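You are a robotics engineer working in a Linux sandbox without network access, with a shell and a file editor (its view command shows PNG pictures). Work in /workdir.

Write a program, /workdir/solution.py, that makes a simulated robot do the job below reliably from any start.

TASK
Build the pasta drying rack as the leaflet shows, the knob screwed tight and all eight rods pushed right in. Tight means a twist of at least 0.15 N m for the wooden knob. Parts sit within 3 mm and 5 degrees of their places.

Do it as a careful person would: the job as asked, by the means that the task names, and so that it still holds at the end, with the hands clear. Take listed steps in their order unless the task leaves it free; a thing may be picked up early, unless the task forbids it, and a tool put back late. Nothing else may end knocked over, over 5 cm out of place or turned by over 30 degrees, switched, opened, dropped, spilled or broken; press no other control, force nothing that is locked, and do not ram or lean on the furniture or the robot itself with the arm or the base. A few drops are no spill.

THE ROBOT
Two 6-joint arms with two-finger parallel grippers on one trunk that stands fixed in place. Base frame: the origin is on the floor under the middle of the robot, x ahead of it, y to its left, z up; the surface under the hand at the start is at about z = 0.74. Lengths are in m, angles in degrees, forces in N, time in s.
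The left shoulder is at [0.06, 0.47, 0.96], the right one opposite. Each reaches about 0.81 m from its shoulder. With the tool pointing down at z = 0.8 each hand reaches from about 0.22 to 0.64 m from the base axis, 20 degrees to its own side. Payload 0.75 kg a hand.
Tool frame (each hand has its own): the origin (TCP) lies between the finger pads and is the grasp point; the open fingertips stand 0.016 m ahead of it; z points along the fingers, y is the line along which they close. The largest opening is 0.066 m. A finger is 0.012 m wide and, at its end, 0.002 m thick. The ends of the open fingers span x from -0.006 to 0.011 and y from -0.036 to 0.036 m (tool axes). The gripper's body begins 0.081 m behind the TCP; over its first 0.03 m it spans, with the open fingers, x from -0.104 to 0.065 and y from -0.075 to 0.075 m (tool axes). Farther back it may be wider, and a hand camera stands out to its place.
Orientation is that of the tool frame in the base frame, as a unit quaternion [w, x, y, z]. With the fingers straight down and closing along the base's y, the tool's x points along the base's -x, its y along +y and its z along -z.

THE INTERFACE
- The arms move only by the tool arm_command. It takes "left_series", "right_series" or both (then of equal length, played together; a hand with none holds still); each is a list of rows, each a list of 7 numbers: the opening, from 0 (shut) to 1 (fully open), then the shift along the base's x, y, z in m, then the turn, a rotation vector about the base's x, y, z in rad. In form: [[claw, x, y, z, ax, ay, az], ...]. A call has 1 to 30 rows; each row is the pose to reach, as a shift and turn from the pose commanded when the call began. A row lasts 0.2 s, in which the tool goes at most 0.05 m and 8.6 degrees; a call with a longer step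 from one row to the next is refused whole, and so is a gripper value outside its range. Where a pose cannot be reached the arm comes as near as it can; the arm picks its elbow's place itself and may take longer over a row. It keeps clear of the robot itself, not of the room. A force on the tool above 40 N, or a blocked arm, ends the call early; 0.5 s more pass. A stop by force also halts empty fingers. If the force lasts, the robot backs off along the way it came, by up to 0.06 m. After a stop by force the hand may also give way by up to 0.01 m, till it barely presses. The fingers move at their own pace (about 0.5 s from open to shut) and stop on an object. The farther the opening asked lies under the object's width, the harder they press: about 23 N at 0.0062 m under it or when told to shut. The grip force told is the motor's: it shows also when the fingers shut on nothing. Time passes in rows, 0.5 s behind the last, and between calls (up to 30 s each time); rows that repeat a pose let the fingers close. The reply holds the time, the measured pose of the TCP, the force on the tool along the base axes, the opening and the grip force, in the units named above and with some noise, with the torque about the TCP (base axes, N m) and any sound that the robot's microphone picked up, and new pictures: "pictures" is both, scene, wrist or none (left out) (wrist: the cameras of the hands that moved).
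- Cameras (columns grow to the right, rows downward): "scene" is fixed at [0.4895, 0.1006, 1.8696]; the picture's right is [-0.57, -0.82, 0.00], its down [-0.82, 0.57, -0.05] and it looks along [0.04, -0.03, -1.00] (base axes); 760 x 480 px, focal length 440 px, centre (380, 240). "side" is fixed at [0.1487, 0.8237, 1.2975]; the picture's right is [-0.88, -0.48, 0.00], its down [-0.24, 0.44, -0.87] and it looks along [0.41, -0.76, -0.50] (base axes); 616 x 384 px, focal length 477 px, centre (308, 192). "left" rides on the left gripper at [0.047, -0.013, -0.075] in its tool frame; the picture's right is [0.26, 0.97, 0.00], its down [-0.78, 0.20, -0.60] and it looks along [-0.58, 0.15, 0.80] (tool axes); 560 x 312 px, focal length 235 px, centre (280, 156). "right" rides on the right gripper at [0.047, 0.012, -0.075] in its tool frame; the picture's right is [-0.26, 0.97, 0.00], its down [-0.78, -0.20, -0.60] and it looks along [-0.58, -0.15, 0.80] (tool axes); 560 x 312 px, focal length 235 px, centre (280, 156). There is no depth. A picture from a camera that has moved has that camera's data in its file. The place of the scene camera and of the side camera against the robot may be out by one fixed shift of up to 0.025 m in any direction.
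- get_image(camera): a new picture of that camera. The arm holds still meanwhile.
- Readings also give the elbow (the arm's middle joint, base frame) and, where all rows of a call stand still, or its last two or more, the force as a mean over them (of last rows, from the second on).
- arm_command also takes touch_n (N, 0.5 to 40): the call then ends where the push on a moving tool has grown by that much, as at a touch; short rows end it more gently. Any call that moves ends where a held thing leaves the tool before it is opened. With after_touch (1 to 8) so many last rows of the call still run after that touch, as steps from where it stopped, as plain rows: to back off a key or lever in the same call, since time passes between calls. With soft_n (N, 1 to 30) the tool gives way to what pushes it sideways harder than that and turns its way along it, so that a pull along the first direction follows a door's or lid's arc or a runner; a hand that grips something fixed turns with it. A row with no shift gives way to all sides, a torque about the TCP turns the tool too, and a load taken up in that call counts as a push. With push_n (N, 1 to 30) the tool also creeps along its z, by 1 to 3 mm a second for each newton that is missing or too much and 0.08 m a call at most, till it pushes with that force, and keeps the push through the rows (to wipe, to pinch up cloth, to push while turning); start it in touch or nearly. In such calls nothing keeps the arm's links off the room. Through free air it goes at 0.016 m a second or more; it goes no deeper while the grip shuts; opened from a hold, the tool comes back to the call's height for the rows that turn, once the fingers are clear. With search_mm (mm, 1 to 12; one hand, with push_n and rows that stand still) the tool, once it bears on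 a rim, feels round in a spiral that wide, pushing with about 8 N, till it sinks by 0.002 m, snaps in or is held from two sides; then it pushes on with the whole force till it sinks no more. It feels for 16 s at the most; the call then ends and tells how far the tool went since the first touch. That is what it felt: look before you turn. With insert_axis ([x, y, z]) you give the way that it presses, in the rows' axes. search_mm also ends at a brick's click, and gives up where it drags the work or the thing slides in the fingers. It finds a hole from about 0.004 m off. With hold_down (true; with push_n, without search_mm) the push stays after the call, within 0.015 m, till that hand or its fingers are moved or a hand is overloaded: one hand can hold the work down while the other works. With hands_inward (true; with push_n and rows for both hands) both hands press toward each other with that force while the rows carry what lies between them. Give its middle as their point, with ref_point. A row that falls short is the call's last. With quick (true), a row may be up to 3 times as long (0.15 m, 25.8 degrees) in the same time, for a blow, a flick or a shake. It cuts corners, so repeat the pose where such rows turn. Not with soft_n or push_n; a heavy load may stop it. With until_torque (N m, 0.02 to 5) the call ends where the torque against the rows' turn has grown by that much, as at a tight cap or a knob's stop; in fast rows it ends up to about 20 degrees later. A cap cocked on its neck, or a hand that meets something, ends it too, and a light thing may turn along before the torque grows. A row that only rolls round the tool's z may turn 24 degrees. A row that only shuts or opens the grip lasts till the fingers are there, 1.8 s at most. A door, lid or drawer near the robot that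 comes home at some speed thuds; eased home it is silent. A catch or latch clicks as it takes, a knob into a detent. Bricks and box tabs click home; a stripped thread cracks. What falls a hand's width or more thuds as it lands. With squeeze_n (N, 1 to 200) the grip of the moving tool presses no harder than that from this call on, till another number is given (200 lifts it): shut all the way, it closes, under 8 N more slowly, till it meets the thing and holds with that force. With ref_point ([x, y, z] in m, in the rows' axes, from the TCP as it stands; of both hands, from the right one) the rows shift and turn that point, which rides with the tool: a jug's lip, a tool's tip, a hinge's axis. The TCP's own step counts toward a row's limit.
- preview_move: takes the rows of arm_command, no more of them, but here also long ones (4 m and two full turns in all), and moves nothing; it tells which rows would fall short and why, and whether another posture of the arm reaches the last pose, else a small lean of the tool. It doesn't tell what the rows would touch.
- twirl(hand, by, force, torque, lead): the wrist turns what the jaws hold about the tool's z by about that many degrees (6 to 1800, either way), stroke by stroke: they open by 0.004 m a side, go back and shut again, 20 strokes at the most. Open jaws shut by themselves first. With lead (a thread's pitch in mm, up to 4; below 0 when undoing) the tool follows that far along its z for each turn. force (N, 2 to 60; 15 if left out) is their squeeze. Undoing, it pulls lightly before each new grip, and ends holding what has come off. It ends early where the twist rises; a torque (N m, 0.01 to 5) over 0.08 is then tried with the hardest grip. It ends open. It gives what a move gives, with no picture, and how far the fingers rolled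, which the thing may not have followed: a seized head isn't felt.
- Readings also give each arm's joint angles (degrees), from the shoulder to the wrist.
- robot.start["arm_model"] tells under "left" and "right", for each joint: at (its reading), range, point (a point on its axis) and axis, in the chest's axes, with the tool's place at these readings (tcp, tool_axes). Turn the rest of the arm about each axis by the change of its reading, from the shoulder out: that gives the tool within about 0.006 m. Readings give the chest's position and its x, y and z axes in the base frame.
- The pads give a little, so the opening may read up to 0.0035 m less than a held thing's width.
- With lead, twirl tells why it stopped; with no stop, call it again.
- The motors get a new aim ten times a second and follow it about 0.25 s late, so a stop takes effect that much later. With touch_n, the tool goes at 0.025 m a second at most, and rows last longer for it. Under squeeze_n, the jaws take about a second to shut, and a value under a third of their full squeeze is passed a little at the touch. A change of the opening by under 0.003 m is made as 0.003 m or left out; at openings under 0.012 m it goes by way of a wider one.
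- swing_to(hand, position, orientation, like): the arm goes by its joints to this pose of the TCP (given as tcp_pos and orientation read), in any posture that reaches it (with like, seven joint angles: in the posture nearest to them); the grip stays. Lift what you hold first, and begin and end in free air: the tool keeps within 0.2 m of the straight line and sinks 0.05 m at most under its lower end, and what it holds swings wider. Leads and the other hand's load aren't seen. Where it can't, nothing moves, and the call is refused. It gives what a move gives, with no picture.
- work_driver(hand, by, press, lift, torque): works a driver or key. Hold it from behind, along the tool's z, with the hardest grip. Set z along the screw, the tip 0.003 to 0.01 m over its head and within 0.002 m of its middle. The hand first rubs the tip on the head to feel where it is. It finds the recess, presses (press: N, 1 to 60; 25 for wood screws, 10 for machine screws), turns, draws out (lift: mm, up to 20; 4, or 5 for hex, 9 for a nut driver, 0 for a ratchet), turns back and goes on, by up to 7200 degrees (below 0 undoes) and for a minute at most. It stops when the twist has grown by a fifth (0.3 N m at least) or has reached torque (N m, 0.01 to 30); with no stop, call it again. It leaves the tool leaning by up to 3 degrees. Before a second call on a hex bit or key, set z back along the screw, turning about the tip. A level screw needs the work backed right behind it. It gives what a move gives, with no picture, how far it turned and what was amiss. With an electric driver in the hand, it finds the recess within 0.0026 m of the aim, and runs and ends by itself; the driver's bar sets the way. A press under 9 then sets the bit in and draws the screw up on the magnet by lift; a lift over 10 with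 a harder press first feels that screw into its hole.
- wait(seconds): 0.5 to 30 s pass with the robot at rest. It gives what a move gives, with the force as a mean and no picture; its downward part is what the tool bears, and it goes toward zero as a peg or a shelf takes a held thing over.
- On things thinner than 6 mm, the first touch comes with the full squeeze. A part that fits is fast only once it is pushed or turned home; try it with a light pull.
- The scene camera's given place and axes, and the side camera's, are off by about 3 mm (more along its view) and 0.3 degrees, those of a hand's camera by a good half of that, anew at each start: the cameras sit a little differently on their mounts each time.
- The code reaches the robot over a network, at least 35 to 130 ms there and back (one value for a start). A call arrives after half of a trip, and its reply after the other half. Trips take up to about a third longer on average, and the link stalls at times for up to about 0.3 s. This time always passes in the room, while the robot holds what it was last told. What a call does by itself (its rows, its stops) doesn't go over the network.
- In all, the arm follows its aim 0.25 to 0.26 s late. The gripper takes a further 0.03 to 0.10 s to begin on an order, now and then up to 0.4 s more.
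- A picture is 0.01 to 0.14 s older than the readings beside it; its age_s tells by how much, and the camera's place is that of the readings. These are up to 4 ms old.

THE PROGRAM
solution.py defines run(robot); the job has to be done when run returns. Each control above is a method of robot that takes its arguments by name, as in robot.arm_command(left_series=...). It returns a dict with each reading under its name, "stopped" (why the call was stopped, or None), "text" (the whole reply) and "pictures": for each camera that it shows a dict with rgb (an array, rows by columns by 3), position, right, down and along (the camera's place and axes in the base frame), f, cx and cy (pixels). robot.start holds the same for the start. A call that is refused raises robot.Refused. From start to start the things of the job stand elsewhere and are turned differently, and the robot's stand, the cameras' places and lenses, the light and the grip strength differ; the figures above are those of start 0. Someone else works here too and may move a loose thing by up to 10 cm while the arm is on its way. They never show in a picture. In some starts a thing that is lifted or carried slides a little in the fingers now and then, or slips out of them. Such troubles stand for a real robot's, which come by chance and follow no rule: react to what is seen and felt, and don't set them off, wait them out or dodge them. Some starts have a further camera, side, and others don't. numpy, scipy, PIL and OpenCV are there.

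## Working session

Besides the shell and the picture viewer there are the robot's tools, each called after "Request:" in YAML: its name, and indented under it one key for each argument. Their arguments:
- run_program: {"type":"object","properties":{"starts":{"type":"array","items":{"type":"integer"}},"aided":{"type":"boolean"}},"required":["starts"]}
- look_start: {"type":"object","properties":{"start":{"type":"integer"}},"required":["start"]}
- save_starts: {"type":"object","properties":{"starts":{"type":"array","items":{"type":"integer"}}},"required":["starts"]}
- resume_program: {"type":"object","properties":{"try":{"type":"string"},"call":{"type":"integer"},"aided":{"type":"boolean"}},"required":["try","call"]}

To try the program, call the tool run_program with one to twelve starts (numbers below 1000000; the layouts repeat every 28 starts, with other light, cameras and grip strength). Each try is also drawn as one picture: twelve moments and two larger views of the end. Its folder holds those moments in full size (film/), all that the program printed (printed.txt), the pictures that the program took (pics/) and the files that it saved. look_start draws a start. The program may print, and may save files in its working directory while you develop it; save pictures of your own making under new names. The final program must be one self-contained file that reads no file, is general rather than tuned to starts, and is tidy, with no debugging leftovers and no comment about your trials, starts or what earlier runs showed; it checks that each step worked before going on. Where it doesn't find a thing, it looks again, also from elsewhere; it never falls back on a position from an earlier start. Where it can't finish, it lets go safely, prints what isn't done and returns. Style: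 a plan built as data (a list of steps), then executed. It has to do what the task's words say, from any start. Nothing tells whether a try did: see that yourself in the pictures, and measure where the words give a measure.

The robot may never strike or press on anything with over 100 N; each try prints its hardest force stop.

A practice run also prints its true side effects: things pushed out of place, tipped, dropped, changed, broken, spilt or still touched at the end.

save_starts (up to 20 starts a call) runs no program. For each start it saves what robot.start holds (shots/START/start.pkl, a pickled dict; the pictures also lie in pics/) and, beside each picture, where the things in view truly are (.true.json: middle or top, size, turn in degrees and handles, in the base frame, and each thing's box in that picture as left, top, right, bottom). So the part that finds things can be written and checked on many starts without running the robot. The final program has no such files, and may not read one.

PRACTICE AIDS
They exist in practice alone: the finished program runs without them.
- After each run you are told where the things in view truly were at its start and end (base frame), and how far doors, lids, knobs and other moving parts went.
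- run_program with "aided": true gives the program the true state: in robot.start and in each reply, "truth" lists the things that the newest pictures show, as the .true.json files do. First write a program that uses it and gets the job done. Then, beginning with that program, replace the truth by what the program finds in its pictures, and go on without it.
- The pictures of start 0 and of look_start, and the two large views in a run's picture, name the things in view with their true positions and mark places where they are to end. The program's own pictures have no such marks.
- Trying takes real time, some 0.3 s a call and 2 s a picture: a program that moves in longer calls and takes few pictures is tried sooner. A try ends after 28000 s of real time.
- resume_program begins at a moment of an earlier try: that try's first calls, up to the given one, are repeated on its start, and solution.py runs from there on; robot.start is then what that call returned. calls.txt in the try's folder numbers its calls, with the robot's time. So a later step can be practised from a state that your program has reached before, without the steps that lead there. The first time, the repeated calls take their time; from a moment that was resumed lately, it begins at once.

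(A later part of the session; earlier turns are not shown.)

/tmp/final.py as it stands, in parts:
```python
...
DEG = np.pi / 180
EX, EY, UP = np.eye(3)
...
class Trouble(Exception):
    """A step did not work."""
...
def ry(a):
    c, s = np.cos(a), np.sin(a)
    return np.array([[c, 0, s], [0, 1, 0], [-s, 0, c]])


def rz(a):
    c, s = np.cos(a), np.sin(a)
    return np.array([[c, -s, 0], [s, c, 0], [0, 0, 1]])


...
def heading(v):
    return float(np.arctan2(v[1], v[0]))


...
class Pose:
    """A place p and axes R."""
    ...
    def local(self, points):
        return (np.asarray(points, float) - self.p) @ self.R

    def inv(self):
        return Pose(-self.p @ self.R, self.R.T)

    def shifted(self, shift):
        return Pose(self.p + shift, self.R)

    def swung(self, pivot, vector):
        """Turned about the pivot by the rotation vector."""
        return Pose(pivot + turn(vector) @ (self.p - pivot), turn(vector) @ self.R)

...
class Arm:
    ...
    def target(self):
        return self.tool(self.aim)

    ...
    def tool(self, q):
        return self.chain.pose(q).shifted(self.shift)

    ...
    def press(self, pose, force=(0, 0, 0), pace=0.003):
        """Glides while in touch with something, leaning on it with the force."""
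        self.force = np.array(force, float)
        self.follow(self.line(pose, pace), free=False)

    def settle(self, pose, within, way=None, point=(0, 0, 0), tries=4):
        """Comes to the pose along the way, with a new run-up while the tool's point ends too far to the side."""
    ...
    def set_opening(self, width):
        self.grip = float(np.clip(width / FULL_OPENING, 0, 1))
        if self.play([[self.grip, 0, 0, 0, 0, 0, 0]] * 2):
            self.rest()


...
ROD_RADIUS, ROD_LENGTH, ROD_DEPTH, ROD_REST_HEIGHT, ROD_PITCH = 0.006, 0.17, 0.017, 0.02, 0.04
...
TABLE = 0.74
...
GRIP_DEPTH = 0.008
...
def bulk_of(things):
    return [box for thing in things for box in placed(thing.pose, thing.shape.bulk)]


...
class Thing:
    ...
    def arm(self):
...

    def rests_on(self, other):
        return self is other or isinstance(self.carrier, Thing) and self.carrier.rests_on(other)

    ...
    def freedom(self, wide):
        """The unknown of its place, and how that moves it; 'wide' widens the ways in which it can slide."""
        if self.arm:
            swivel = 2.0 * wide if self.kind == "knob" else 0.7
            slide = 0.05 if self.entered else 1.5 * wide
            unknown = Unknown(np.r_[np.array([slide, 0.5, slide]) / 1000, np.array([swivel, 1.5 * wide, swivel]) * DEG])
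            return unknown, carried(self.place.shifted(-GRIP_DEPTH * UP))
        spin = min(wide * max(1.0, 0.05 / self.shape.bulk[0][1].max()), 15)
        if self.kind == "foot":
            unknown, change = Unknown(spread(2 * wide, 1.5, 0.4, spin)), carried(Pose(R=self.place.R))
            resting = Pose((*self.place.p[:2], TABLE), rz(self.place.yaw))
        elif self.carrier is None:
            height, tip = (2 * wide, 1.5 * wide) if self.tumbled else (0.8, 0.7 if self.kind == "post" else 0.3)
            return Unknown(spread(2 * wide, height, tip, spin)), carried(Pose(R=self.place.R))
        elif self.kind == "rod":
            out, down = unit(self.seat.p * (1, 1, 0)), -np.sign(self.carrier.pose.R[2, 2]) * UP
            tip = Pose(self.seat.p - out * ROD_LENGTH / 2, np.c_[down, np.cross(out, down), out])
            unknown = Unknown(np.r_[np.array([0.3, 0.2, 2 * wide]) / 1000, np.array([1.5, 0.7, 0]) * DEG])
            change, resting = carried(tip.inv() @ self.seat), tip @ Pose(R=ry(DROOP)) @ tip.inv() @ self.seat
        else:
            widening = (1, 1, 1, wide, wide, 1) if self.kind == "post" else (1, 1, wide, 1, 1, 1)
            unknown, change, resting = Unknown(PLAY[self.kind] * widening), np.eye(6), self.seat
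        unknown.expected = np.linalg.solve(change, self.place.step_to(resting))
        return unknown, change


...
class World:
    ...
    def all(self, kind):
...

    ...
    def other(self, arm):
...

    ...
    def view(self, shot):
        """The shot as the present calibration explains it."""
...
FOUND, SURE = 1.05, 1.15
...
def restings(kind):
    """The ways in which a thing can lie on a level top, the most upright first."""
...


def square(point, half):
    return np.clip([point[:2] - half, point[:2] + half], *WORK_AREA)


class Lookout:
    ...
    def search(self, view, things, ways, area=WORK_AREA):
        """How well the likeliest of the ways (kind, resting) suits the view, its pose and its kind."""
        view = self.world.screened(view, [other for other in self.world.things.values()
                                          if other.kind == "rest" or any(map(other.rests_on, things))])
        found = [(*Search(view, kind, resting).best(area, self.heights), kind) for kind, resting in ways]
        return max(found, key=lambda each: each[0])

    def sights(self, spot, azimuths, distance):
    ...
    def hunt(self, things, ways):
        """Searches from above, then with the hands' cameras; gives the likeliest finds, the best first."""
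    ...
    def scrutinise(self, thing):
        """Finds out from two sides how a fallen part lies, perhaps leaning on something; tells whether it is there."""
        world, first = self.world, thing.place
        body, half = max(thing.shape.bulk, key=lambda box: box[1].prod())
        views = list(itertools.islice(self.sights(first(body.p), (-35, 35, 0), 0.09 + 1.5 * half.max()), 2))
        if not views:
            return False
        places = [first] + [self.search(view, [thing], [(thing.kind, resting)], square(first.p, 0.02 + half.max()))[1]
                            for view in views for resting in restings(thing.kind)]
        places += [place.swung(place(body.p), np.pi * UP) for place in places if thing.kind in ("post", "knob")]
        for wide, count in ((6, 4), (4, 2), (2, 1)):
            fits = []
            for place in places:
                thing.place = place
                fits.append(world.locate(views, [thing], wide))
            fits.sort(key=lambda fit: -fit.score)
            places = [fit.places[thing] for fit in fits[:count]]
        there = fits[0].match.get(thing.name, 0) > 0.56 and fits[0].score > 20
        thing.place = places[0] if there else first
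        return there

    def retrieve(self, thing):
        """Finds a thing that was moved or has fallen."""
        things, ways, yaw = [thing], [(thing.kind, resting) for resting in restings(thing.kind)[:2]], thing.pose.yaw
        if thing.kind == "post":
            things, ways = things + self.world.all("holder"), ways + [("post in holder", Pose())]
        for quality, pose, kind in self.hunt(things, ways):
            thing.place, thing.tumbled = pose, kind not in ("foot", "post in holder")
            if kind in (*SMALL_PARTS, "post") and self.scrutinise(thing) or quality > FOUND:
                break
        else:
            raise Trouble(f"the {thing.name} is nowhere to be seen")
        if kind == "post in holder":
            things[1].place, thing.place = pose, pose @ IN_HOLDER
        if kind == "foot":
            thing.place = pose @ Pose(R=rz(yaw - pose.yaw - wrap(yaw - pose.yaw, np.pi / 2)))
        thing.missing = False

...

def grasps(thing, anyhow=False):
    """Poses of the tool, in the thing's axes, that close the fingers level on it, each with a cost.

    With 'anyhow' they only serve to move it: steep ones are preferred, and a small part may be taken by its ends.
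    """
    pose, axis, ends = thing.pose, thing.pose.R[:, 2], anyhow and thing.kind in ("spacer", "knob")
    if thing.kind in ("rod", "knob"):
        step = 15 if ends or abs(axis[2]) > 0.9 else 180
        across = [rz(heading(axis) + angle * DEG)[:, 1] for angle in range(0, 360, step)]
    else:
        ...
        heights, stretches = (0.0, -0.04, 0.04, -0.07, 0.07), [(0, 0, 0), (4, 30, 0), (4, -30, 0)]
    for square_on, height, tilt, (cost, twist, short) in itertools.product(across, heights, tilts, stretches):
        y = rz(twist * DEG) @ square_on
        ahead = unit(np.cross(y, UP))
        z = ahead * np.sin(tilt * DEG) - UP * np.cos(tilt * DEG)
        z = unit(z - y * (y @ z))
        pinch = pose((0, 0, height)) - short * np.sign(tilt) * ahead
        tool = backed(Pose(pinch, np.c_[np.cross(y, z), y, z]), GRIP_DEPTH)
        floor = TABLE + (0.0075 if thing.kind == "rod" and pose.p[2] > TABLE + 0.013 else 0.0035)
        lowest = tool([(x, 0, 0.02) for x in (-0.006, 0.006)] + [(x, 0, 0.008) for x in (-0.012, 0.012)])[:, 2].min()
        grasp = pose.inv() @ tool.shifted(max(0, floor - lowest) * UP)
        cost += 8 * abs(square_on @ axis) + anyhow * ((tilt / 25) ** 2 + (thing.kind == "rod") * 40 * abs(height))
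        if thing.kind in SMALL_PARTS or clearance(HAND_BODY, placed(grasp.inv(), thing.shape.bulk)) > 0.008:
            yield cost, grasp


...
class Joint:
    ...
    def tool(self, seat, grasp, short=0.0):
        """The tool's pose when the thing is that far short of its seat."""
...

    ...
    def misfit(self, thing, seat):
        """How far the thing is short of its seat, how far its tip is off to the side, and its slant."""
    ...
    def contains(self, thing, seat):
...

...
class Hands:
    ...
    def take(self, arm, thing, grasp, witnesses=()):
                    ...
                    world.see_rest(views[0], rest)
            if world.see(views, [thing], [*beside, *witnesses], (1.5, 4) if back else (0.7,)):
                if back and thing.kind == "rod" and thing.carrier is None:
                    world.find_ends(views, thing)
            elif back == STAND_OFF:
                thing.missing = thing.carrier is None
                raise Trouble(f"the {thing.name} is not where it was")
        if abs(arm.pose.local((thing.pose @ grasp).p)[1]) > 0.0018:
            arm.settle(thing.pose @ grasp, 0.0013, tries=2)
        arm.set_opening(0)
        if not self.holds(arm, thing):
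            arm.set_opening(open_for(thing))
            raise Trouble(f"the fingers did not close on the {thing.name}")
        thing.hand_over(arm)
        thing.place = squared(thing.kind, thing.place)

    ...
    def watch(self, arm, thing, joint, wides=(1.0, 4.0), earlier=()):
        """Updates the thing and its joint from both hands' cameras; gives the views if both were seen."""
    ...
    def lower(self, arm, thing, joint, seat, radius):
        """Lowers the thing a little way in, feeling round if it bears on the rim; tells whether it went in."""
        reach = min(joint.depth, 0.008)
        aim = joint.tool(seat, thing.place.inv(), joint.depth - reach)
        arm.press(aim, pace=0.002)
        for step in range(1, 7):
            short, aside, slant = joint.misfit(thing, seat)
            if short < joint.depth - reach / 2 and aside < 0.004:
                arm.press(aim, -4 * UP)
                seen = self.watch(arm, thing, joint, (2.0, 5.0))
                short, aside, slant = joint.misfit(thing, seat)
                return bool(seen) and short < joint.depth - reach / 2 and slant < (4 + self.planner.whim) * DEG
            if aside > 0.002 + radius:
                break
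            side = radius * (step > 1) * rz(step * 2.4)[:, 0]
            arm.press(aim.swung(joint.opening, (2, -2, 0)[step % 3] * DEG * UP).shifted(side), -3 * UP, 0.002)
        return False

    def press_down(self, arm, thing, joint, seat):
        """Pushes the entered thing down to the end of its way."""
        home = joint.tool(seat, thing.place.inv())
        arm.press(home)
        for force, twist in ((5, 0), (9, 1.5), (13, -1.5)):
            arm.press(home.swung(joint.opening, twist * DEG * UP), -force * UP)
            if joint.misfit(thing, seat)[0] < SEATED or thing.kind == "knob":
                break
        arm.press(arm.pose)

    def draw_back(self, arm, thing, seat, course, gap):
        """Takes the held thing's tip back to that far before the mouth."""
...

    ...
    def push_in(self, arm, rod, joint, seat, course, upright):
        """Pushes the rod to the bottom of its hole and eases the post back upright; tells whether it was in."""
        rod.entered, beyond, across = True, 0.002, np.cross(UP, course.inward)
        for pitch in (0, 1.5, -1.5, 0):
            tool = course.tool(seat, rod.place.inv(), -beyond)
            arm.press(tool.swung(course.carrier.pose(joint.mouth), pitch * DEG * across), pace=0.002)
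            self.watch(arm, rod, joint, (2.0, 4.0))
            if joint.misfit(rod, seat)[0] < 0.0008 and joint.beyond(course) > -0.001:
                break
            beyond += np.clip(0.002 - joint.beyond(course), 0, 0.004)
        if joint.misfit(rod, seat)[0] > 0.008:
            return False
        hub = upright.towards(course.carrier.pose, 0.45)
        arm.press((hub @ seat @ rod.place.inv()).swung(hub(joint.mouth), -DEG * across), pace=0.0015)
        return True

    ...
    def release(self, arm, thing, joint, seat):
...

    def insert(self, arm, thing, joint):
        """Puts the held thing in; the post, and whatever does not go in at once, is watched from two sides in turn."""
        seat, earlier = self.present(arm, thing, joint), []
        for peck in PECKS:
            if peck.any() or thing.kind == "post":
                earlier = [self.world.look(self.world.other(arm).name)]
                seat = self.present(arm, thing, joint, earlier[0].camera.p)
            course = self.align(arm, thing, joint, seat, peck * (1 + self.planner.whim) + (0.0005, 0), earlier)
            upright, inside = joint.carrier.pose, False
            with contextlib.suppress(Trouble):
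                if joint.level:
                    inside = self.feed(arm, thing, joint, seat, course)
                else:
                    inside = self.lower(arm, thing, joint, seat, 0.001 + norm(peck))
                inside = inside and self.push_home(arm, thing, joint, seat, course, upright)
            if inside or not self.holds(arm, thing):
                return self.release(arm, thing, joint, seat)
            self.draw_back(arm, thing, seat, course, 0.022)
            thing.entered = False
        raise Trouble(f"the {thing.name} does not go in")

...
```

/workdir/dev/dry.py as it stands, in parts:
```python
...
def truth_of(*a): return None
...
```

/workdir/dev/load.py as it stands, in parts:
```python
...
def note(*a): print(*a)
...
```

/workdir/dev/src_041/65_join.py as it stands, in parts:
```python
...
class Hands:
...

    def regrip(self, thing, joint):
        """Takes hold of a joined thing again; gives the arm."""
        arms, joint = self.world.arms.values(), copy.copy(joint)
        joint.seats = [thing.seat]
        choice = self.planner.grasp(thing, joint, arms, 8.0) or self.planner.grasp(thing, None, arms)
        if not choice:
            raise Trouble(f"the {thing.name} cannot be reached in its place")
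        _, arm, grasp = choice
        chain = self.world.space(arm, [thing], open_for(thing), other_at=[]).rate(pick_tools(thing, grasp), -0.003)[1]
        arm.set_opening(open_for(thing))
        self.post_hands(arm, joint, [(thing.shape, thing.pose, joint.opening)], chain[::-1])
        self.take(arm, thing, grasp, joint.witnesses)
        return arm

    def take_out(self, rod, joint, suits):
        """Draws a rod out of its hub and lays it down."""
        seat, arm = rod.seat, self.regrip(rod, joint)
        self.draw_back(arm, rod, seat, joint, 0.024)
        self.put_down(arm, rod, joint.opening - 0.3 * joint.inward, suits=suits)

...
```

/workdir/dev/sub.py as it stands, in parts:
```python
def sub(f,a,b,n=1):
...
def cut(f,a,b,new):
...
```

```bash
cd /workdir; cat dev/src/10_arm.py dev/src/20_shapes.py
```

```text
# ---------------------------------------------------------------- the arms

MOVING_JOINTS = [0, 1, 3, 4, 5, 6]
FULL_OPENING = 0.066
STIFFNESS = np.array([160, 265, 300, 70, 130, 20])


class Chain:
    """Kinematics of one arm, from the robot's own arm model."""

    def __init__(self, start, hand):
        model = start["arm_model"][hand]
        points = np.array(model["point"]) + np.round(start["chest position"], 3)
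        self.shoulder = points[1]
        self.sense = model["axis"][0][2]
        upper = points[3] - points[1]
        self.upper = norm(upper)
        self.fore = norm(points[5] - points[3])
        self.hand = norm(np.array(model["tcp"]) - model["point"][5])
        self.crook = np.arcsin(upper[:2] @ rz(self.sense * model["at"][0] * DEG)[:2, 0] / self.upper)
        self.crook -= model["at"][1] * DEG
        self.low, self.high = np.array(model["range"])[MOVING_JOINTS].T * DEG

    def frames(self, q):
        """The tool's pose, a point on each joint's axis, and the axes."""
        waist = rz(self.sense * q[0])
        elbow = self.shoulder + waist @ ry(q[1] + self.crook)[:, 2] * self.upper
        fore = waist @ ry(q[1] + q[2])
        wrist = elbow + fore[:, 2] * self.fore
        rolled = fore @ rz(self.sense * q[3])
        R = rolled @ ry(q[4]) @ rz(self.sense * q[5])
        points = np.array([self.shoulder, self.shoulder, elbow, wrist, wrist, wrist])
        axes = np.array([self.sense * UP, waist[:, 1], waist[:, 1], self.sense * fore[:, 2],
                         rolled[:, 1], self.sense * R[:, 2]])
        return Pose(wrist + R[:, 2] * self.hand, R), points, axes

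    def pose(self, q):
        return self.frames(q)[0]

    def jacobian(self, q, point):
        _, points, axes = self.frames(q)
        return np.hstack([np.cross(axes, point - points), axes]).T

    def posture(self, pose):
        """The joint angles that reach the pose with the elbow up and the wrist bent forward; or None."""
        wrist = pose.p - pose.R[:, 2] * self.hand - self.shoulder
        reach = norm(wrist)
        if not 0.1 < reach < self.upper + self.fore - 0.002:
            return None
        azimuth = heading(wrist)
        slope = np.arccos(wrist[2] / reach)
        upper = slope - np.arccos((self.upper ** 2 + reach ** 2 - self.fore ** 2) / (2 * self.upper * reach))
        fore = slope + np.arccos((self.fore ** 2 + reach ** 2 - self.upper ** 2) / (2 * self.fore * reach))
        M = (rz(azimuth) @ ry(fore)).T @ pose.R
        q = np.array([self.sense * azimuth, upper - self.crook, fore - upper + self.crook,
                      self.sense * np.arctan2(M[1, 2], M[0, 2]), np.arccos(np.clip(M[2, 2], -1, 1)),
                      self.sense * np.arctan2(M[2, 1], -M[2, 0])])
        return q if np.all(q > self.low) and np.all(q < self.high) else None

    def slack(self, q):
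        """How far each joint sags under the arm's weight, and half the width of its friction band."""
        pose, points, axes = self.frames(q)
        centres = np.array([0.3 * points[1] + 0.7 * points[2], (points[2] + points[3]) / 2,
                            points[3] + 0.09 * pose.R[:, 2]])
        weights = np.outer([7.8, 6.9, 8.8], -UP)
        shoulder = np.cross(centres - points[1], weights).sum(0) @ axes[1]
        elbow = np.cross(centres[1:] - points[2], weights[1:]).sum(0) @ axes[2]
        sag = np.array([0, 0.19 * shoulder, 0.09 * elbow, 0, 0.05, 0])
        band = np.array([0.17, 0.6 + 0.08 * abs(shoulder), 0.45, 0.42, 0.25, 0.35])
        return sag * DEG, band * DEG


class Arm:
    """One arm, moved in true coordinates: its joints' zero errors, sag and friction are allowed for."""

    def __init__(self, link, hand):
        self.link, self.name = link, hand
        self.chain = Chain(link.reading, hand)
        self.zero = np.zeros(6)
        self.shift = np.zeros(3)
        self.trim = {1: np.zeros(6), -1: np.zeros(6)}
        self.command = self.read_pose()
        self.grip = 1.0
        self.force = np.zeros(3)
        self.aim = self.q

    def read(self, what):
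        return np.array(self.link.reading[f"{self.name}_{what}"], float)

    def read_q(self):
        q = self.read("joint angles")[MOVING_JOINTS] * DEG
        place = self.read("tcp_pos")
        J = self.chain.jacobian(q, place)[:3]
        return q + J.T @ np.linalg.solve(J @ J.T + 0.01 * np.eye(3), place - self.chain.pose(q).p)

    def read_pose(self):
        return self.chain.pose(self.read_q())

    @property
    def q(self):
        return self.read_q() + self.zero

    @property
    def pose(self):
        return self.tool(self.q)

    @property
    def target(self):
        return self.tool(self.aim)

    @property
    def opening(self):
        return float(self.read("opening"))

    def tool(self, q):
        return self.chain.pose(q).shifted(self.shift)

    def correct(self, errors):
        """Takes in newly found errors of the joints' zeros and of the arm's place."""
        self.zero, self.aim, self.shift = self.zero + errors[:6], self.aim + errors[:6], self.shift + errors[6:]

    def rest(self):
        """Takes where the arm is as where it should be."""
        self.force, self.aim = np.zeros(3), self.q
        pose, like = self.chain.pose(self.lead(self.aim, np.zeros(6))), np.insert(self.read_q() / DEG, 2, 0.0)
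        x, y, z, w = Rotation.from_matrix(pose.R).as_quat().tolist()
        try:
            self.link.call("swing_to", hand=self.name, position=pose.p.tolist(), orientation=[w, x, y, z],
                           like=like.tolist())
            self.command = pose
        except Trouble:
            self.command = self.read_pose()

    def posture(self, pose):
        return self.chain.posture(pose.shifted(-self.shift))

    def solve(self, pose):
        q = self.posture(pose)
        if q is None:
            raise Trouble(f"the {self.name} hand cannot reach there")
        return q

    def lead(self, q, way):
        """The joint command that brings the joints to q when they come in the given directions."""
        sag, band = self.chain.slack(q)
        trim = np.where(way > 0, self.trim[1], np.where(way < 0, self.trim[-1], (self.trim[1] + self.trim[-1]) / 2))
        strain = self.force @ self.chain.jacobian(q, self.chain.pose(q).p)[:3] / STIFFNESS if self.force.any() else 0
        return q - self.zero - sag + way * band + trim + strain

    def play(self, rows, **options):
        """Plays rows with this hand; gives why they were stopped, or None."""
        return self.link.call("arm_command", **{self.name + "_series": rows}, **options)["stopped"]

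    def send(self, commands, **options):
        """Plays joint commands as rows, in as many calls as they need; tells whether a torque ended them."""
        rows, last = [], self.command
        for pose in map(self.chain.pose, commands):
            step = last.step_to(pose)
            rolling = norm(step[:3]) < 1e-6 and norm(step[3:5]) < 1e-6
            count = int(max(norm(step[:3]) / 0.048, norm(step[3:]) / ((23 if rolling else 8.3) * DEG))) + 1
            rows += [last.towards(pose, (i + 1) / count) for i in range(count)]
            last = pose
        while rows:
            part, rows = rows[:30], rows[30:]
            series = [[self.grip, *(pose.p - self.command.p), *rotvec(pose.R @ self.command.R.T)] for pose in part]
            stop = self.play(np.array(series).tolist(), **options)
            self.command = part[-1]
            if stop:
                self.rest()
                if "torque" in stop and options:
                    return True
                raise Trouble(f"the {self.name} arm was {stop}")
        return False

    def follow(self, path, free=True):
        """Goes through the true joint angles of the path and comes to rest inside the friction band."""
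        commands, way, last = [], np.zeros(6), self.q if free else self.aim
        turned = last
        for q in path:
            ahead = np.where(np.abs(q - last) > 0.03 * DEG, np.sign(q - last), way)
            turned, way, last = np.where(ahead == way, turned, last), ahead, q
            commands.append(self.lead(q, way))
        self.aim = path[-1]
        self.send(commands + commands[-1:] * 2 + [self.lead(self.aim, np.zeros(6))])
        servo_log(self, path, way, turned, free)
        miss = np.clip(self.aim - self.q, -0.5 * DEG, 0.5 * DEG) * free * (np.abs(self.aim - turned) > 0.7 * DEG)
        for side in (1, -1):
            self.trim[side] = np.clip(self.trim[side] + 0.4 * miss * (way == side), -0.7 * DEG, 0.7 * DEG)

    def line(self, pose, pace):
        """Joint angles along the straight way to the pose."""
        begin = self.target
        step = begin.step_to(pose)
        count = int(max(norm(step[:3]) / pace, norm(step[3:]) / (pace * 5))) + 1
        path = [self.solve(begin.towards(pose, (i + 1) / count)) for i in range(count)]
        if np.abs(np.diff([self.aim] + path, axis=0)).max() > 45 * DEG:
            raise Trouble(f"the {self.name} arm cannot go straight there")
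        return path

    def glide(self, pose, pace=0.01):
        self.force = np.zeros(3)
        self.follow(self.line(pose, pace))

    def press(self, pose, force=(0, 0, 0), pace=0.003):
        """Glides while in touch with something, leaning on it with the force."""
        self.force = np.array(force, float)
        self.follow(self.line(pose, pace), free=False)

    def settle(self, pose, within, way=None, point=(0, 0, 0), tries=4):
        """Comes to the pose along the way, with a new run-up while the tool's point ends too far to the side."""
        level = way is not None and abs(way[2]) < 0.5
        run_up = -0.015 * pose.R[:, 2] if way is None else 0.008 * UP - 0.015 * way
        run_up *= next((share for share in (1, 0.6) if self.posture(pose.shifted(share * run_up)) is not None), 0.3)
        way = pose.R[:, 2] if way is None else way
        for attempt in range(tries):
            if attempt or norm(self.target.p - pose.p) < 0.008:
                if level:
                    self.glide(self.target.shifted(-0.019 * way))
                self.glide(pose.shifted(run_up))
            self.glide(pose, 0.005)
            miss = self.pose(point) - pose(point)
            if norm(np.cross(miss, way)) < within and abs(miss @ way) < 2.5 * within:
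                break
        note("settle", attempt, miss * 1e3)

    def roll(self, angle, pace, **options):
        """Turns the last joint alone to the angle; tells whether a torque ended the turn."""
        way = np.r_[np.zeros(5), np.sign(angle - self.aim[5])]
        angles = np.linspace(self.aim[5], angle, int(abs(angle - self.aim[5]) / pace) + 2)[1:]
        path = [np.r_[self.aim[:5], each] for each in angles]
        self.aim = path[-1]
        return self.send([self.lead(q, way) for q in path], **options)

    def set_opening(self, width):
        self.grip = float(np.clip(width / FULL_OPENING, 0, 1))
        if self.play([[self.grip, 0, 0, 0, 0, 0, 0]] * 2):
            self.rest()


class Link:
    """The robot, with its newest readings."""

    def __init__(self, robot):
        self.robot = robot
        self.reading = dict(robot.start)

    def call(self, control, **arguments):
        try:
            reply = getattr(self.robot, control)(**arguments)
        except self.robot.Refused as refusal:
            raise Trouble(f"{control} was refused: {refusal}") from None
        self.reading.update(reply)
        return reply


# ---------------------------------------------------------------- what the parts look like

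BEVEL = 0.0002


def placed(pose, boxes):
    return [(pose @ at, half) for at, half in boxes]


class Shape:
    """The edges of a thing and boxes round its bulk, in its own axes."""

    def __init__(self):
        self.edges, self.sharp = np.zeros((0, 4, 3)), np.zeros(0, bool)
        self.solids, self.bulk = [], []

    def line(self, a, b, face, other_face, sharp=True):
        """An edge between two faces; one that is not sharp shows only where it is the outline."""
        self.edges = np.append(self.edges, [[a, b, face, other_face]], 0)
        self.sharp = np.append(self.sharp, sharp)
        return self

    def fill(self, at, half, core=1.0):
        """A box round some of the bulk; its core hides what lies behind it."""
        self.bulk.append((at, np.array(half)))
        self.solids.append((at, np.array(half) * core))
        return self

    def box(self, hx, hy, low, high, at=Pose()):
        self.fill(at @ Pose((0, 0, (low + high) / 2)), (hx, hy, (high - low) / 2))
        hx, hy = hx - BEVEL, hy - BEVEL
        corners = [(hx, hy), (-hx, hy), (-hx, -hy), (hx, -hy)]
        sides = np.array([EY, -EX, -EY, EX]) @ at.R.T
        up = at.R[:, 2]
        for i, (a, b) in enumerate(zip(corners, corners[1:] + corners[:1])):
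            self.line(at((*a, high)), at((*b, high)), sides[i], up)
            self.line(at((*a, low)), at((*a, high)), sides[i], sides[i - 1])
            self.line(at((*a, low)), at((*b, low)), sides[i], -up)
        return self

    def rim(self, at, radius, corners):
        """The mouth of a hole, seen from the side that the z of 'at' points to."""
        angles = (np.arange(corners + 1) + 0.5) * 2 * np.pi / corners
        points = at(np.c_[np.cos(angles), np.sin(angles), 0 * angles] * radius / np.cos(np.pi / corners))
            self.line(a, b, at.R[:, 2], at.R[:, 2])
        return self

    def lathe(self, profile, facets=24):
        """A turned piece, from its radii and heights going up."""
        points = np.array([(0, 0, profile[0][1])] + [(r, 0, z) for r, z in profile] + [(0, 0, profile[-1][1])])
        normals = unit(np.cross(EY, np.diff(points, axis=0)))
        for angle, i in itertools.product(np.arange(facets) * 2 * np.pi / facets, range(1, len(profile) + 1)):
            here, before, between, after = (rz(angle + step * np.pi / facets) for step in (0, -1, 1, 2))
            self.line(here @ points[i], after @ points[i], between @ normals[i - 1], between @ normals[i],
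                      sharp=normals[i - 1] @ normals[i] < 0.7)
            if i < len(profile):
                self.line(here @ points[i], here @ points[i + 1], before @ normals[i], between @ normals[i],
                          sharp=False)
        for ((r, low), (s, high)), angle in itertools.product(zip(profile, profile[1:]), np.arange(3) * np.pi / 3):
            half = np.array([0.87 * min(r, s), 0.5 * min(r, s), (high - low) / 2 + 0.0003])
            self.solids.append((Pose((0, 0, (low + high) / 2), rz(angle)), half))
        radius, low, high = points[:, 0].max(), profile[0][1], profile[-1][1]
        self.bulk.append((Pose((0, 0, (low + high) / 2)), np.array([radius, radius, (high - low) / 2])))
        return self

    def add(self, shape, at):
        self.edges = np.append(self.edges, np.concatenate([at(shape.edges[:, :2]), shape.edges[:, 2:] @ at.R.T], 1), 0)
        self.sharp = np.append(self.sharp, shape.sharp)
        self.solids += placed(at, shape.solids)
        self.bulk += placed(at, shape.bulk)
        return self

    def outline(self, eye, gap):
        """Points on the edges that face the eye, 'gap' radians apart, their directions, and the points per edge."""
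        sight = unit(eye - self.edges[:, 0])
        one, other = (sight * self.edges[:, 2]).sum(1), (sight * self.edges[:, 3]).sum(1)
        a, b = self.edges[np.where(self.sharp, np.maximum(one, other) > 0.04, one * other < 0), :2].transpose(1, 0, 2)
        sight = eye - (a + b) / 2
        counts = np.minimum(np.linalg.norm(np.cross(b - a, sight), axis=1) / (sight ** 2).sum(1) / gap, 60)
        ends = np.cumsum(counts)
        marks = np.arange(0.5, counts.sum())
        edge = np.searchsorted(ends, marks)
        share = (ends[edge] - marks) / counts[edge]
        return b[edge] + (a - b)[edge] * share[:, None], unit(b - a)[edge], np.maximum(counts[edge], 4)


FOOT_HALF, FOOT_HEIGHT, SOCKET_HALF = 0.075, 0.024, 0.0094
POST_HALF, TENON_HALF, TENON_LENGTH, NECK_HALF = 0.012, 0.009, 0.019, 0.007
POST_SHOULDER, NECK_TOP, STUD_TOP, STUD_RADIUS = 0.165, 0.236, 0.251, 0.0024
HOLDER_HALF, HOLDER_HEIGHT = 0.04, 0.03
HUB_HALF, HUB_HEIGHT, BORE_HALF, ROD_HOLE = 0.03, 0.026, 0.0078, 0.0063
SPACER_HALF, SPACER_HEIGHT = 0.014, 0.022
KNOB_PROFILE = [(0.012, 0), (0.011, 0.006), (0.016, 0.012), (0.016, 0.023), (0.012, 0.029)]
ROD_RADIUS, ROD_LENGTH, ROD_DEPTH, ROD_REST_HEIGHT, ROD_PITCH = 0.006, 0.17, 0.017, 0.02, 0.04
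ROD_END = [(ROD_RADIUS, ROD_LENGTH / 2 - 0.003), (ROD_RADIUS - 0.0015, ROD_LENGTH / 2)]


def bored(half, height, bore_turn=0.0):
    shape = Shape().box(half, half, 0, height)
    shape.rim(Pose((0, 0, height), rz(bore_turn)), BORE_HALF, 4)
    return shape.rim(Pose((0, 0, 0), rz(bore_turn) @ rx(np.pi)), BORE_HALF, 4)


def rod_hole(i):
    """The mouth of a hub's i-th hole, with z pointing out of it."""
    return Pose(R=rz(i * np.pi / 2)) @ Pose((HUB_HALF, 0, HUB_HEIGHT / 2), ry(np.pi / 2))


def hub_shape(bore_turn):
    shape = bored(HUB_HALF, HUB_HEIGHT, bore_turn)
    for i in range(4):
        shape.rim(rod_hole(i), ROD_HOLE, 16)
    return shape


def finger_shape(opening):
    """The finger edges that the hand's own camera sees against the room."""
    shape = Shape()
    lines = np.array([[(5.8, 1.9, 23.2), (12.7, 14.7, -9.2)], [(3.7, 1.65, 20.85), (-1.7, 1.55, 20.55)],
                      [(-3.4, 1.4, 22.2), (-16.1, 4.7, -14.9)]]) / 1000
    for side, (a, b) in itertools.product((1, -1), lines + opening / 2 * EY):
        shape.line(a * (1, side, 1), b * (1, side, 1), -UP, -UP)
    return shape


FINGER_HULLS = [
    np.array([(7, 0.5, 23), (-5.5, 0.5, 23), (7, 3, 23), (-5.5, 3, 23), (20, 27, -40), (20, 5, -40),
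              (-24, 6, -40), (-24, 27, -40), (-34, 6, -70), (-34, 27, -70)]) / 1000,
    np.array([(x, y, z) for x, z in ((20, -36), (24.5, -44), (24.5, -51), (21, -58), (15, -70), (0, -70))
              for y in (6, 28)]) / 1000]

SHAPES = {
    "foot": Shape().box(FOOT_HALF, FOOT_HALF, 0, FOOT_HEIGHT).rim(Pose((0, 0, FOOT_HEIGHT)), SOCKET_HALF, 4),
    "holder": Shape().box(HOLDER_HALF, HOLDER_HALF, 0, HOLDER_HEIGHT),
    "post": Shape().box(TENON_HALF, TENON_HALF, -TENON_LENGTH, 0).box(POST_HALF, POST_HALF, 0, POST_SHOULDER)
                   .box(NECK_HALF, NECK_HALF, POST_SHOULDER, NECK_TOP)
                   .lathe([(STUD_RADIUS, NECK_TOP + 0.002), (STUD_RADIUS, STUD_TOP)], 12),
    "pale hub": hub_shape(0),
    "dark hub": hub_shape(np.pi / 4),
    "spacer": bored(SPACER_HALF, SPACER_HEIGHT),
    "knob": Shape().lathe(KNOB_PROFILE),
    "rod": Shape().lathe([(r, -z) for r, z in ROD_END[::-1]] + ROD_END),
    "leaflet": Shape().box(0.002, 0.21, 0, 0.32, Pose(R=ry(35 * DEG)))
                      .fill(Pose(R=ry(35 * DEG)) @ Pose((0.025, 0, 0.16)), (0.035, 0.218, 0.17), 0.05),
    "rest": Shape().fill(Pose((0, 0, 0.002)), (0.065, 0.08, 0.002))
                   .fill(Pose((0.06, 0, 0.009)), (0.006, 0.08, 0.009), 0.5)
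                   .fill(Pose((-0.06, 0, 0.009)), (0.006, 0.08, 0.009), 0.5),
}
IN_HOLDER = Pose((0, 0, HOLDER_HEIGHT))
ON_REST = [Pose((0, (i - 1.5) * ROD_PITCH, ROD_REST_HEIGHT), ry(np.pi / 2)) for i in range(4)]
SHAPES["post in holder"] = Shape().add(SHAPES["holder"], Pose()).add(SHAPES["post"], IN_HOLDER)
SHAPES["rods on rest"] = functools.reduce(lambda shape, at: shape.add(SHAPES["rod"], at), ON_REST, Shape())
```

```bash
cd /workdir; ls -d */ | head -30; ls runs 2>/dev/null | tail -5; cat dev/notes.py; cat dev/sub.py; cat dev/mk.py; cat dev/tumb.py
```

```text
dev/
pics/
runs/
shots/
start0/
041_start303
041_start304
041_start314
041_start316
041_start321
# nt.py run a b [regex to drop]
import sys,re,glob
f=sorted(glob.glob(f'/workdir/runs/{sys.argv[1]}*'))[0]+'/notes.txt'; a,b=int(sys.argv[2]),int(sys.argv[3]); drop=sys.argv[4] if len(sys.argv)>4 else 'CHECKPOINT'
for l in open(f):
    m=re.match(r'\[(\d+)\]',l)
    if m and a<=int(m[1])<=b and not re.search(drop,l):
        l=re.sub(r'np\.(float64|str_)\(([^)]*)\)',r'\2',l.rstrip()); l=re.sub(r'(\d\.\d{3})\d+',r'\1',l); l=re.sub(r"[',]","",l); l=re.sub(r' +',' ',l); l=re.sub(r'(?<![\d.])(-?)0\.',r'\1.',l)
        if 'locate' in l: l=re.sub(r'(?<=\)) (spacer|post|pale hub|dark hub|foot): \(([.\d]+) (\d+) \[[^\]]*\]\)',r' \1:\2',l)
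        print(l[:200])
def sub(f,a,b,n=1):
    import glob
    f=glob.glob('/workdir/dev/src/'+f+'*')[0]; s=open(f).read(); assert s.count(a)>=1,(f,a); assert n!=1 or s.count(a)==1,(f,a,s.count(a)); open(f,'w').write(s.replace(a,b))
def cut(f,a,b,new):
    import glob
    f=glob.glob('/workdir/dev/src/'+f+'*')[0]; s=open(f).read(); assert s.count(a)==1,(f,a,s.count(a)); i=s.index(a); j=s.index(b,i+1) if b else len(s); open(f,'w').write(s[:i]+new+s[j:])
# mk.py exp [run call] -> solution.py
import sys,glob,pickle
s=''.join(open(f).read() for f in sorted(glob.glob('/workdir/dev/src/*.py')) if '90_' not in f)+open('/workdir/dev/devlog.py').read()
if len(sys.argv)>2:
    S=pickle.load(open(sorted(glob.glob(f'/workdir/runs/{sys.argv[2]}*'))[0]+'/states.pkl','rb')); c=int(sys.argv[3])
    s+='RESUME = '+repr({**S[c],'call':c})+'\n'
s+=open(f'/workdir/dev/{sys.argv[1]}.py').read(); compile(s,'solution.py','exec'); open('/workdir/solution.py','w').write(s)
# tumb.py runs : every closing on a fallen rod, with the fingertips' place against the true rod
exec(open('/workdir/dev/load.py').read())
import re
def note(*a): pass
for pat in sys.argv[1:]:
  for r in sorted(glob.glob(f'/workdir/runs/{pat}*')):
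    if not os.path.exists(r+'/log.pkl'): continue
    T=open(r+'/notes.txt').read(); ev=[(int(m[1]),m[2],float(m[3])) for m in re.finditer(r'\[(\d+)\] closed (rod \d) ([\d.-]+)',T)]
    if not ev: continue
    S=pickle.load(open(r+'/states.pkl','rb')); L=pickle.load(open(r+'/log.pkl','rb')); c=max(S); W=restore(Lk(L[0][2]),{**S[c],'call':c}); R={}; k0=0
    first={tuple(t['centre']) for t in L[0][2]['truth'] if t['name']=='rod'}
    for i,name,op in ev:
        j=max(j for j in range(i) if L[j][0]=='get_image'); h=L[j][1]['camera']
        for n,k,x in L[k0:i]: W.link.reading.update(x)
        k0=i; tool=W.arms[h].pose; rods=[t for t in L[j][2]['truth'] if t['name']=='rod']
        if not rods: continue
        t=min(rods,key=lambda t:norm(np.cross(tool((0,0,.01))-t['centre'],tool.R[:,1]))*.2+abs(tool.local(t['centre'])[1]))
        if abs(t['centre'][2]-.76)<.0015 and op>8 or t['centre'][2]>.9 and op>8: continue
        low=tool([(x,0,.02) for x in(-.006,.006)]); loc=tool.local(t['centre'])
        print(r[-12:],i,h[0],'open',op,'tip',round((low[:,2].min()-TABLE)*1e3,1),'rod z',round((t['centre'][2]-TABLE)*1e3),'rodtilt',t['tilt'],'tilt',round(np.arccos(-tool.R[2,2])/DEG),'local',(loc*1e3).round().tolist(),flush=True)
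```

```bash
cd /workdir; grep -n "STEP\|TROUBLE" runs/041_start300/notes.txt | head -14 | cut -c1-120; python3 dev/notes.py 041_start300 0 2000 'locate|settle|CHECKPOINT|vantage' | awk '/set the knob/{f=1} f{print; n++} n>22{exit}' | cut -c1-170; cat dev/drop2.py
```

```text
2:[0] STEP find the parts 0.0 0
28:[42] STEP bring the foot within reach 147.4 35
70:[91] STEP stand the post in the foot 271.9 45
95:[126] TROUBLE the post and its place are not both to be seen 
162:[251] STEP slide the pale hub onto the post 595.5 73
194:[298] STEP slide the spacer onto the post 675.8 82
222:[339] STEP slide the dark hub onto the post 749.3 88
247:[382] STEP set the knob on the post 824.0 96
278:[429] TROUBLE the post has been moved 
288:[446] TROUBLE the knob and its place are not both to be seen 
298:[464] TROUBLE the knob and its place are not both to be seen 
301:[471] TROUBLE the right arm was stopped in row 18 (right hand): the force on the tool passed its limit at 51 N (the 
311:[486] TROUBLE the knob and its place are not both to be seen 
321:[502] TROUBLE the knob and its place are not both to be seen 
[382] STEP set the knob on the post 824.0 96
[383] review knob 1.68
[383] fetch knob 1.5 right [-.88 3.9 26.43] 30
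[397] closed knob 30.4 33.5 [ .21 -.77 .76] ([.673 -.315 .756] -82.0 0)
[405] misfit 21.1 2.6 .4 27 ([.313 .066 1.051] -44.0 0) ([.314 .067 .88] -71.0 0)
[412] misfit 4.0 .3 .3 10 ([.314 .068 1.034] -44.0 0) ([.314 .067 .88] -71.0 0)
[413] enter 1 True .3 2.5 .8 ([.314 .07 1.031] -43.0 1)
[414] enter 2 True .2 2.2 .7 ([.313 .07 1.031] -45.0 1)
[415] enter 3 True .4 1.0 1.0 ([.314 .067 1.031] -43.0 1)
[416] enter 4 True .4 1.2 .6 ([.313 .069 1.031] -41.0 0)
[417] enter 5 True .5 1.7 .9 ([.312 .069 1.031] -44.0 1)
[418] enter 6 True -1.5 1.0 .5 ([.314 .067 1.029] -43.0 0)
[429] TROUBLE the post has been moved
[436] review foot 2.02
[446] TROUBLE the knob and its place are not both to be seen
[454] review foot 2.02
[464] TROUBLE the knob and its place are not both to be seen
[469] put down knob [ .38 -.06 .74] 0 ([.316 .043 1.054] 4.0 5)
[470] STOP arm_command stopped in row 18 (right hand): the force on the tool passed its limit at 51 N (the readings are from after the stop); the commanded pose is now th
[471] TROUBLE the right arm was stopped in row 18 (right hand): the force on the tool passed its limit at 51 N (the readings are from after the stop); the commanded pose 
[477] review foot 2.02
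[486] TROUBLE the knob and its place are not both to be seen
[493] review foot 2.02
def experiment(W):
    R = np.random.default_rng(int(abs(W.link.reading['left_tcp_pos'][0] * 1e6 + W.link.reading['right_tcp_pos'][1] * 1e5)))
    S = {'n': 0, 'at': R.integers(4, 9), 'out': R.integers(3, 8) if R.random() < 0.6 else None}
    note('INJECT', S)
    align, fit = Hands.align, Rack.fit_rod
    def faulty(self, arm, thing, *a):
        if thing.kind == 'rod' and sum(r.seat is not None for r in W.all('rod')) + 1 == S['at']:
            S['at'] = 0
            arm.set_opening(open_for(thing)); arm.set_opening(0); arm.set_opening(0)
            W.look(arm.name); W.look('scene')
            note('DROPPED', thing.name, thing.pose.p, truth_of(W, thing.name))
            raise Trouble('dropped')
        return align(self, arm, thing, *a)
    def fit2(self, name, number):
        if HOLES.index((name, number)) == S['out']:
            hole = HOLES[R.integers(S['out'])]; S['out'] = None
            joint, _, rods = self.hole(*hole)
            note('TAKE OUT', hole)
            self.emptied.insert(0, hole)
            self.hands.take_out(rods[0], joint, lambda place: True)
        fit(self, name, number)
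    Hands.align = faulty
    build(Rack(W), [(s[0], fit2, *s[2:]) if s[1] is fit else s for s in PLAN])
ATTEMPTS = 7
```

```bash
cd /workdir/dev && cat > /tmp/e1.py <<'EOF'
from sub import *
cut('65_','        reach = min(joint.depth, 0.008)\n','    def press_down','''        reach = min(joint.depth, 0.008)
        aim, enough = joint.tool(seat, thing.place.inv(), joint.depth - reach), joint.depth - reach / 2
        arm.press(aim, pace=0.002)
        for step in range(1, 8):
            short, aside, slant = joint.misfit(thing, seat)
            note("enter", step, True, round((short - joint.depth) * 1e3, 1), round(aside * 1e3, 1), round(slant / DEG, 1), truth_of(self.world, thing.name))
            if short < enough and aside < 0.004 or aside > 0.002 + radius or step == 7:
                break
            side = radius * (step > 1) * rz(step * 2.4)[:, 0]
            arm.press(aim.swung(joint.opening, (2, -2, 0)[step % 3] * DEG * UP).shifted(side), -3 * UP, 0.002)
        if short > joint.depth - 0.0012 or aside > 0.004:
            return False
        arm.press(aim, -4 * UP)
        seen = self.watch(arm, thing, joint, (2.0, 5.0))
        short, aside, slant = joint.misfit(thing, seat)
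        note("entered", bool(seen), round((short - joint.depth) * 1e3, 1), round(aside * 1e3, 1), round(slant / DEG, 1), truth_of(self.world, thing.name))
        return short < enough and (thing.kind == "knob" or bool(seen) and slant < (4 + self.planner.whim) * DEG)

''')
sub('65_','''        if joint.misfit(rod, seat)[0] > 0.008:
            return False
''','''        short, aside, _ = joint.misfit(rod, seat)
        if short > 0.008 or aside > 0.0045:
            return False
''')
sub('65_','''    def insert(self, arm, thing, joint):
''','''    def back_out(self, arm, thing, joint, seat, course):
        """Takes the held thing clear of the joint, or leaves it in there if the arm cannot."""
        try:
            self.draw_back(arm, thing, seat, course, 0.023)
        except Trouble:
            if joint.contains(thing, seat):
                self.release(arm, thing, joint, seat)
            raise
        finally:
            thing.entered = False

    def insert(self, arm, thing, joint):
''')
sub('65_','''            self.draw_back(arm, thing, seat, course, 0.022)
            thing.entered = False
''','''            self.back_out(arm, thing, joint, seat, course)
''')
sub('65_','''    def regrip(self, thing, joint):
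        """Takes hold of a joined thing again; gives the arm."""
        arms, joint = self.world.arms.values(), copy.copy(joint)
        joint.seats = [thing.seat]
        choice = self.planner.grasp(thing, joint, arms, 8.0) or self.planner.grasp(thing, None, arms)
''','''    def regrip(self, thing, joint, to_draw_out=False):
        """Takes hold of a joined thing again; gives the arm."""
        arms, joint, grasp = self.world.arms.values(), copy.copy(joint), self.planner.grasp
        joint.seats = [thing.seat]
        choice = grasp(thing, joint, arms, 8.0) or grasp(thing, joint if to_draw_out else None, arms)
''')
sub('65_','''        seat, arm = rod.seat, self.regrip(rod, joint)
        self.draw_back(arm, rod, seat, joint, 0.024)
''','''        seat, arm = rod.seat, self.regrip(rod, joint, to_draw_out=True)
        self.back_out(arm, rod, joint, seat, joint)
''')
sub('65_','''            arm.settle(thing.pose @ grasp, 0.0013, tries=2)
        arm.set_opening(0)
''','''            arm.settle(thing.pose @ grasp, 0.0013, tries=2)
        if thing.astray:
            tips = arm.pose([(x, 0, 0.016) for x in (-0.006, 0.006)])[:, 2].min()
            floor = max(TABLE, underside(thing, arm.pose((0, 0, GRIP_DEPTH))))
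            arm.press(arm.target.shifted((floor - 0.005 - tips) * UP))
        arm.set_opening(0)
''')
sub('60_','''def grasps(thing, anyhow=False):
''','''def underside(rod, point):
    """The height of the rod's lower side where it passes the point."""
    return rod.pose(rod.pose.local(point) * UP)[2] - ROD_RADIUS


def grasps(thing, anyhow=False):
''')
sub('60_','''        floor = TABLE + (0.0075 if thing.kind == "rod" and pose.p[2] > TABLE + 0.013 else 0.0035)
''','''        floor = 0.0035 + max(TABLE, underside(thing, pinch) if thing.astray else TABLE + 0.004 * (thing.kind == "rod"))
''')
sub('40_','''    def rests_on(self, other):
''','''    @property
    def astray(self):
        """Whether it is a loose rod that may have no room for the fingertips under it."""
        return self.kind == "rod" and self.tumbled and self.carrier is None

    def rests_on(self, other):
''')
sub('40_','''            height, tip = (2 * wide, 1.5 * wide) if self.tumbled else (0.8, 0.7 if self.kind == "post" else 0.3)
''','''            unsettled = self.tumbled and (self.missing or self.kind != "rod")
            height, tip = (2 * wide, 1.5 * wide) if unsettled else (0.8, 0.7 if self.kind == "post" else 0.3)
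''')
sub('55_','''def square(point, half):
''','''def ways_to_lie(kind):
    """The ways to look for a fallen thing; a rod may have one end on something."""
    return restings(kind) + [Pose((0, 0, 0.02), ry(83 * DEG))] * (kind == "rod")


def square(point, half):
''')
sub('55_','''                                          if other.kind == "rest" or any(map(other.rests_on, things))])
''','''                                          if other.kind == "rest" or any(map(other.rests_on, things))])
        view.solids += [(at, half + (0.008 if twin.seat else 0.003)) for twin in self.world.all(things[0].kind)
                        if twin not in things and not twin.missing for at, half in bulk_of([twin])]
''')
sub('55_','for view in views for resting in restings(thing.kind)]','for view in views for resting in ways_to_lie(thing.kind)]')
sub('55_','''        thing.place = places[0] if there else first
''','''        thing.place = places[0] if there else first
        if thing.kind == "rod" and thing.pose(np.outer((-0.5, 0.5), ROD_LENGTH * UP))[:, 2].max() < TABLE + 0.013:
            thing.place = Pose((*thing.pose.p[:2], TABLE), rz(heading(thing.pose.R[:, 2]))) @ restings("rod")[0]
''')
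cut('55_','''        things, ways, yaw = [thing], [(thing.kind, resting) for resting in restings(thing.kind)[:2]], thing.pose.yaw
''','''        if kind == "post in holder":
''','''        things, ways, yaw = [thing], [(thing.kind, resting) for resting in ways_to_lie(thing.kind)[:2]], thing.pose.yaw
        if thing.kind == "post":
            things, ways = things + self.world.all("holder"), ways + [("post in holder", Pose())]
        finds = self.hunt(things, ways)
        for quality, pose, kind in finds:
            thing.place, thing.tumbled = pose, kind not in ("foot", "post in holder")
            if thing.tumbled and self.scrutinise(thing) or quality > FOUND and kind != "rod":
                break
        else:
            quality, thing.place, kind = finds[0]
            if quality < FOUND:
                raise Trouble(f"the {thing.name} is nowhere to be seen")
''')
EOF
PYTHONPATH=. python3 /tmp/e1.py; cd ..; python3 dev/final.py /tmp/final.py; cat dev/load.py; cat dev/dry4.py
```

```text
unused top []
unused review {'places'}
unused put_down {'place'}
unused shift {'place'}
unused attrs set()
2693 lines; over 120: 0 over 130: 0
import glob,sys
for _f in sorted(glob.glob('/workdir/dev/src/[0-8]*.py'))+['/workdir/dev/devlog.py']: exec(compile(open(_f).read(),_f,'exec'))
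import json
def note(*a): print(*a)
def dec(p):
    if 'rgb' not in p: p['rgb']=cv2.imdecode(np.frombuffer(p['png'],np.uint8),1)
    return p
def sheet(ims,cols,out='/workdir/pics/m1.png'):
    h=max(i.shape[0] for i in ims);w=max(i.shape[1] for i in ims);S=np.zeros((h*((len(ims)+cols-1)//cols),w*cols,3),np.uint8)
    for k,i in enumerate(ims): S[k//cols*h:k//cols*h+i.shape[0],k%cols*w:k%cols*w+i.shape[1]]=i
    cv2.imwrite(out,S)
class Lk:
    def __init__(s,st): s.reading=dict(st)
def rundir(r): return sorted(glob.glob(f'/workdir/runs/{r}*'))[0]
def getlog(r): return pickle.load(open(rundir(r)+'/log.pkl','rb'))
def world_at(r,c):
    S=pickle.load(open(rundir(r)+'/states.pkl','rb')); L=getlog(r); lk=Lk(L[0][2]); return restore(lk,{**S[c],'call':c}),L
def view_at(W,L,i,cam=None):
    for n,k,r in L[:i+1]: W.link.reading.update(r)
    cam=cam or L[i][1].get('camera') or list(L[i][2]['pictures'])[0]
    return W.view(Shot(W,cam,dec(L[i][2]['pictures'][cam])))
def true_world(k):
    st=pickle.load(open(f'/workdir/shots/{k}/start.pkl','rb')); W=World(Lk(st)); TT={}
    for f in glob.glob(f'/workdir/shots/{k}/pics/*.true.json'):
        for t in json.load(open(f))['things']: TT[t['name'],tuple(t['centre'])]=t
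    T=truth_things([t for t in TT.values() if t['name']!='leaflet'])
    W.things={n:Thing(n,P) for n,P in T.items() if n in SHAPES or n[:3] in('rod','res')}
    return W
# dry4.py layouts trials : a rod falls near the rack during a random rod step
import sys; A=sys.argv[1:]; sys.argv=sys.argv[:1]; __name__='x'
exec(open('/workdir/dev/dry.py').read())
_insert=Hands.insert; ST={}; _print=print
def print(*a,**k):
    if 'flush' in k: _print(*a,**k)
def insert(s,arm,thing,joint):
    if thing.kind=='rod':
        ST['n']+=1
        if ST['n']==ST['at']:
            R=ST['R']; W=s.world; others=stacked(FURNITURE[1:]+bulk_of(o for o in W.things.values() if o is not thing and not o.arm))
            s.present(arm,thing,joint)
            for _ in range(500):
                c=(joint.opening-.09*joint.inward)*(1,1,0)+(TABLE+.006)*UP+R.normal(size=3)*(.05,.05,0)
                P=Pose(c,rz(heading(joint.inward)+R.normal()*.5)@ry(np.pi/2))
                if gaps_between(stacked(placed(P,thing.shape.bulk)),others).min()>.001: break
            thing.hand_over(None); thing.place=P; thing.tumbled=True; ST['info']=(c[:2].round(2).tolist(),round(heading(P.R[:,2])/DEG)); N.clear(); raise Trouble('fell')
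    return _insert(s,arm,thing,joint)
Hands.insert=insert
def review(s):
    for t in s.world.things.values(): t.missing=False
Lookout.review=review
def build(rack,plan):
    for step in plan[:8]: carry_out(rack,*step)
    for trial in eval(A[1]):
        pid=os.fork()
        if pid: os.waitpid(pid,0); continue
        R=np.random.default_rng(1000*K+trial); ST.update(n=0,at=R.integers(2,9),R=R); ok=True; t0=time.process_time()
        for step in plan[8:]:
            if not carry_out(rack,*step): ok=step[0]; break
        n=sum(r.seat is not None for r in rack.world.all('rod'))
        print(K,trial,'at',ST['at'],ST.get('info'),ok,n,[a[2] for a in N if a[0]=='uncover'],[a[1] for a in N if a[0] in('shift',)],[a[2] for a in N if a[0]=='fetch' and a[2]>5],{str(a[1])+a[2][-300:] for a in N if a[0]=='TROUBLE'}-{'fell'},round(time.process_time()-t0),flush=True)
        for a in N*(len(A)>2):
            if a[0] in('uncover','shift','fetch','put down','TROUBLE','lasting'): print('    ',*a,flush=True)
        os._exit(0)
    N.clear(); globals()['print']=lambda *a,**k:None
ATTEMPTS=5
for K in eval(A[0]):
    P0=print; dry(K); print=P0
```

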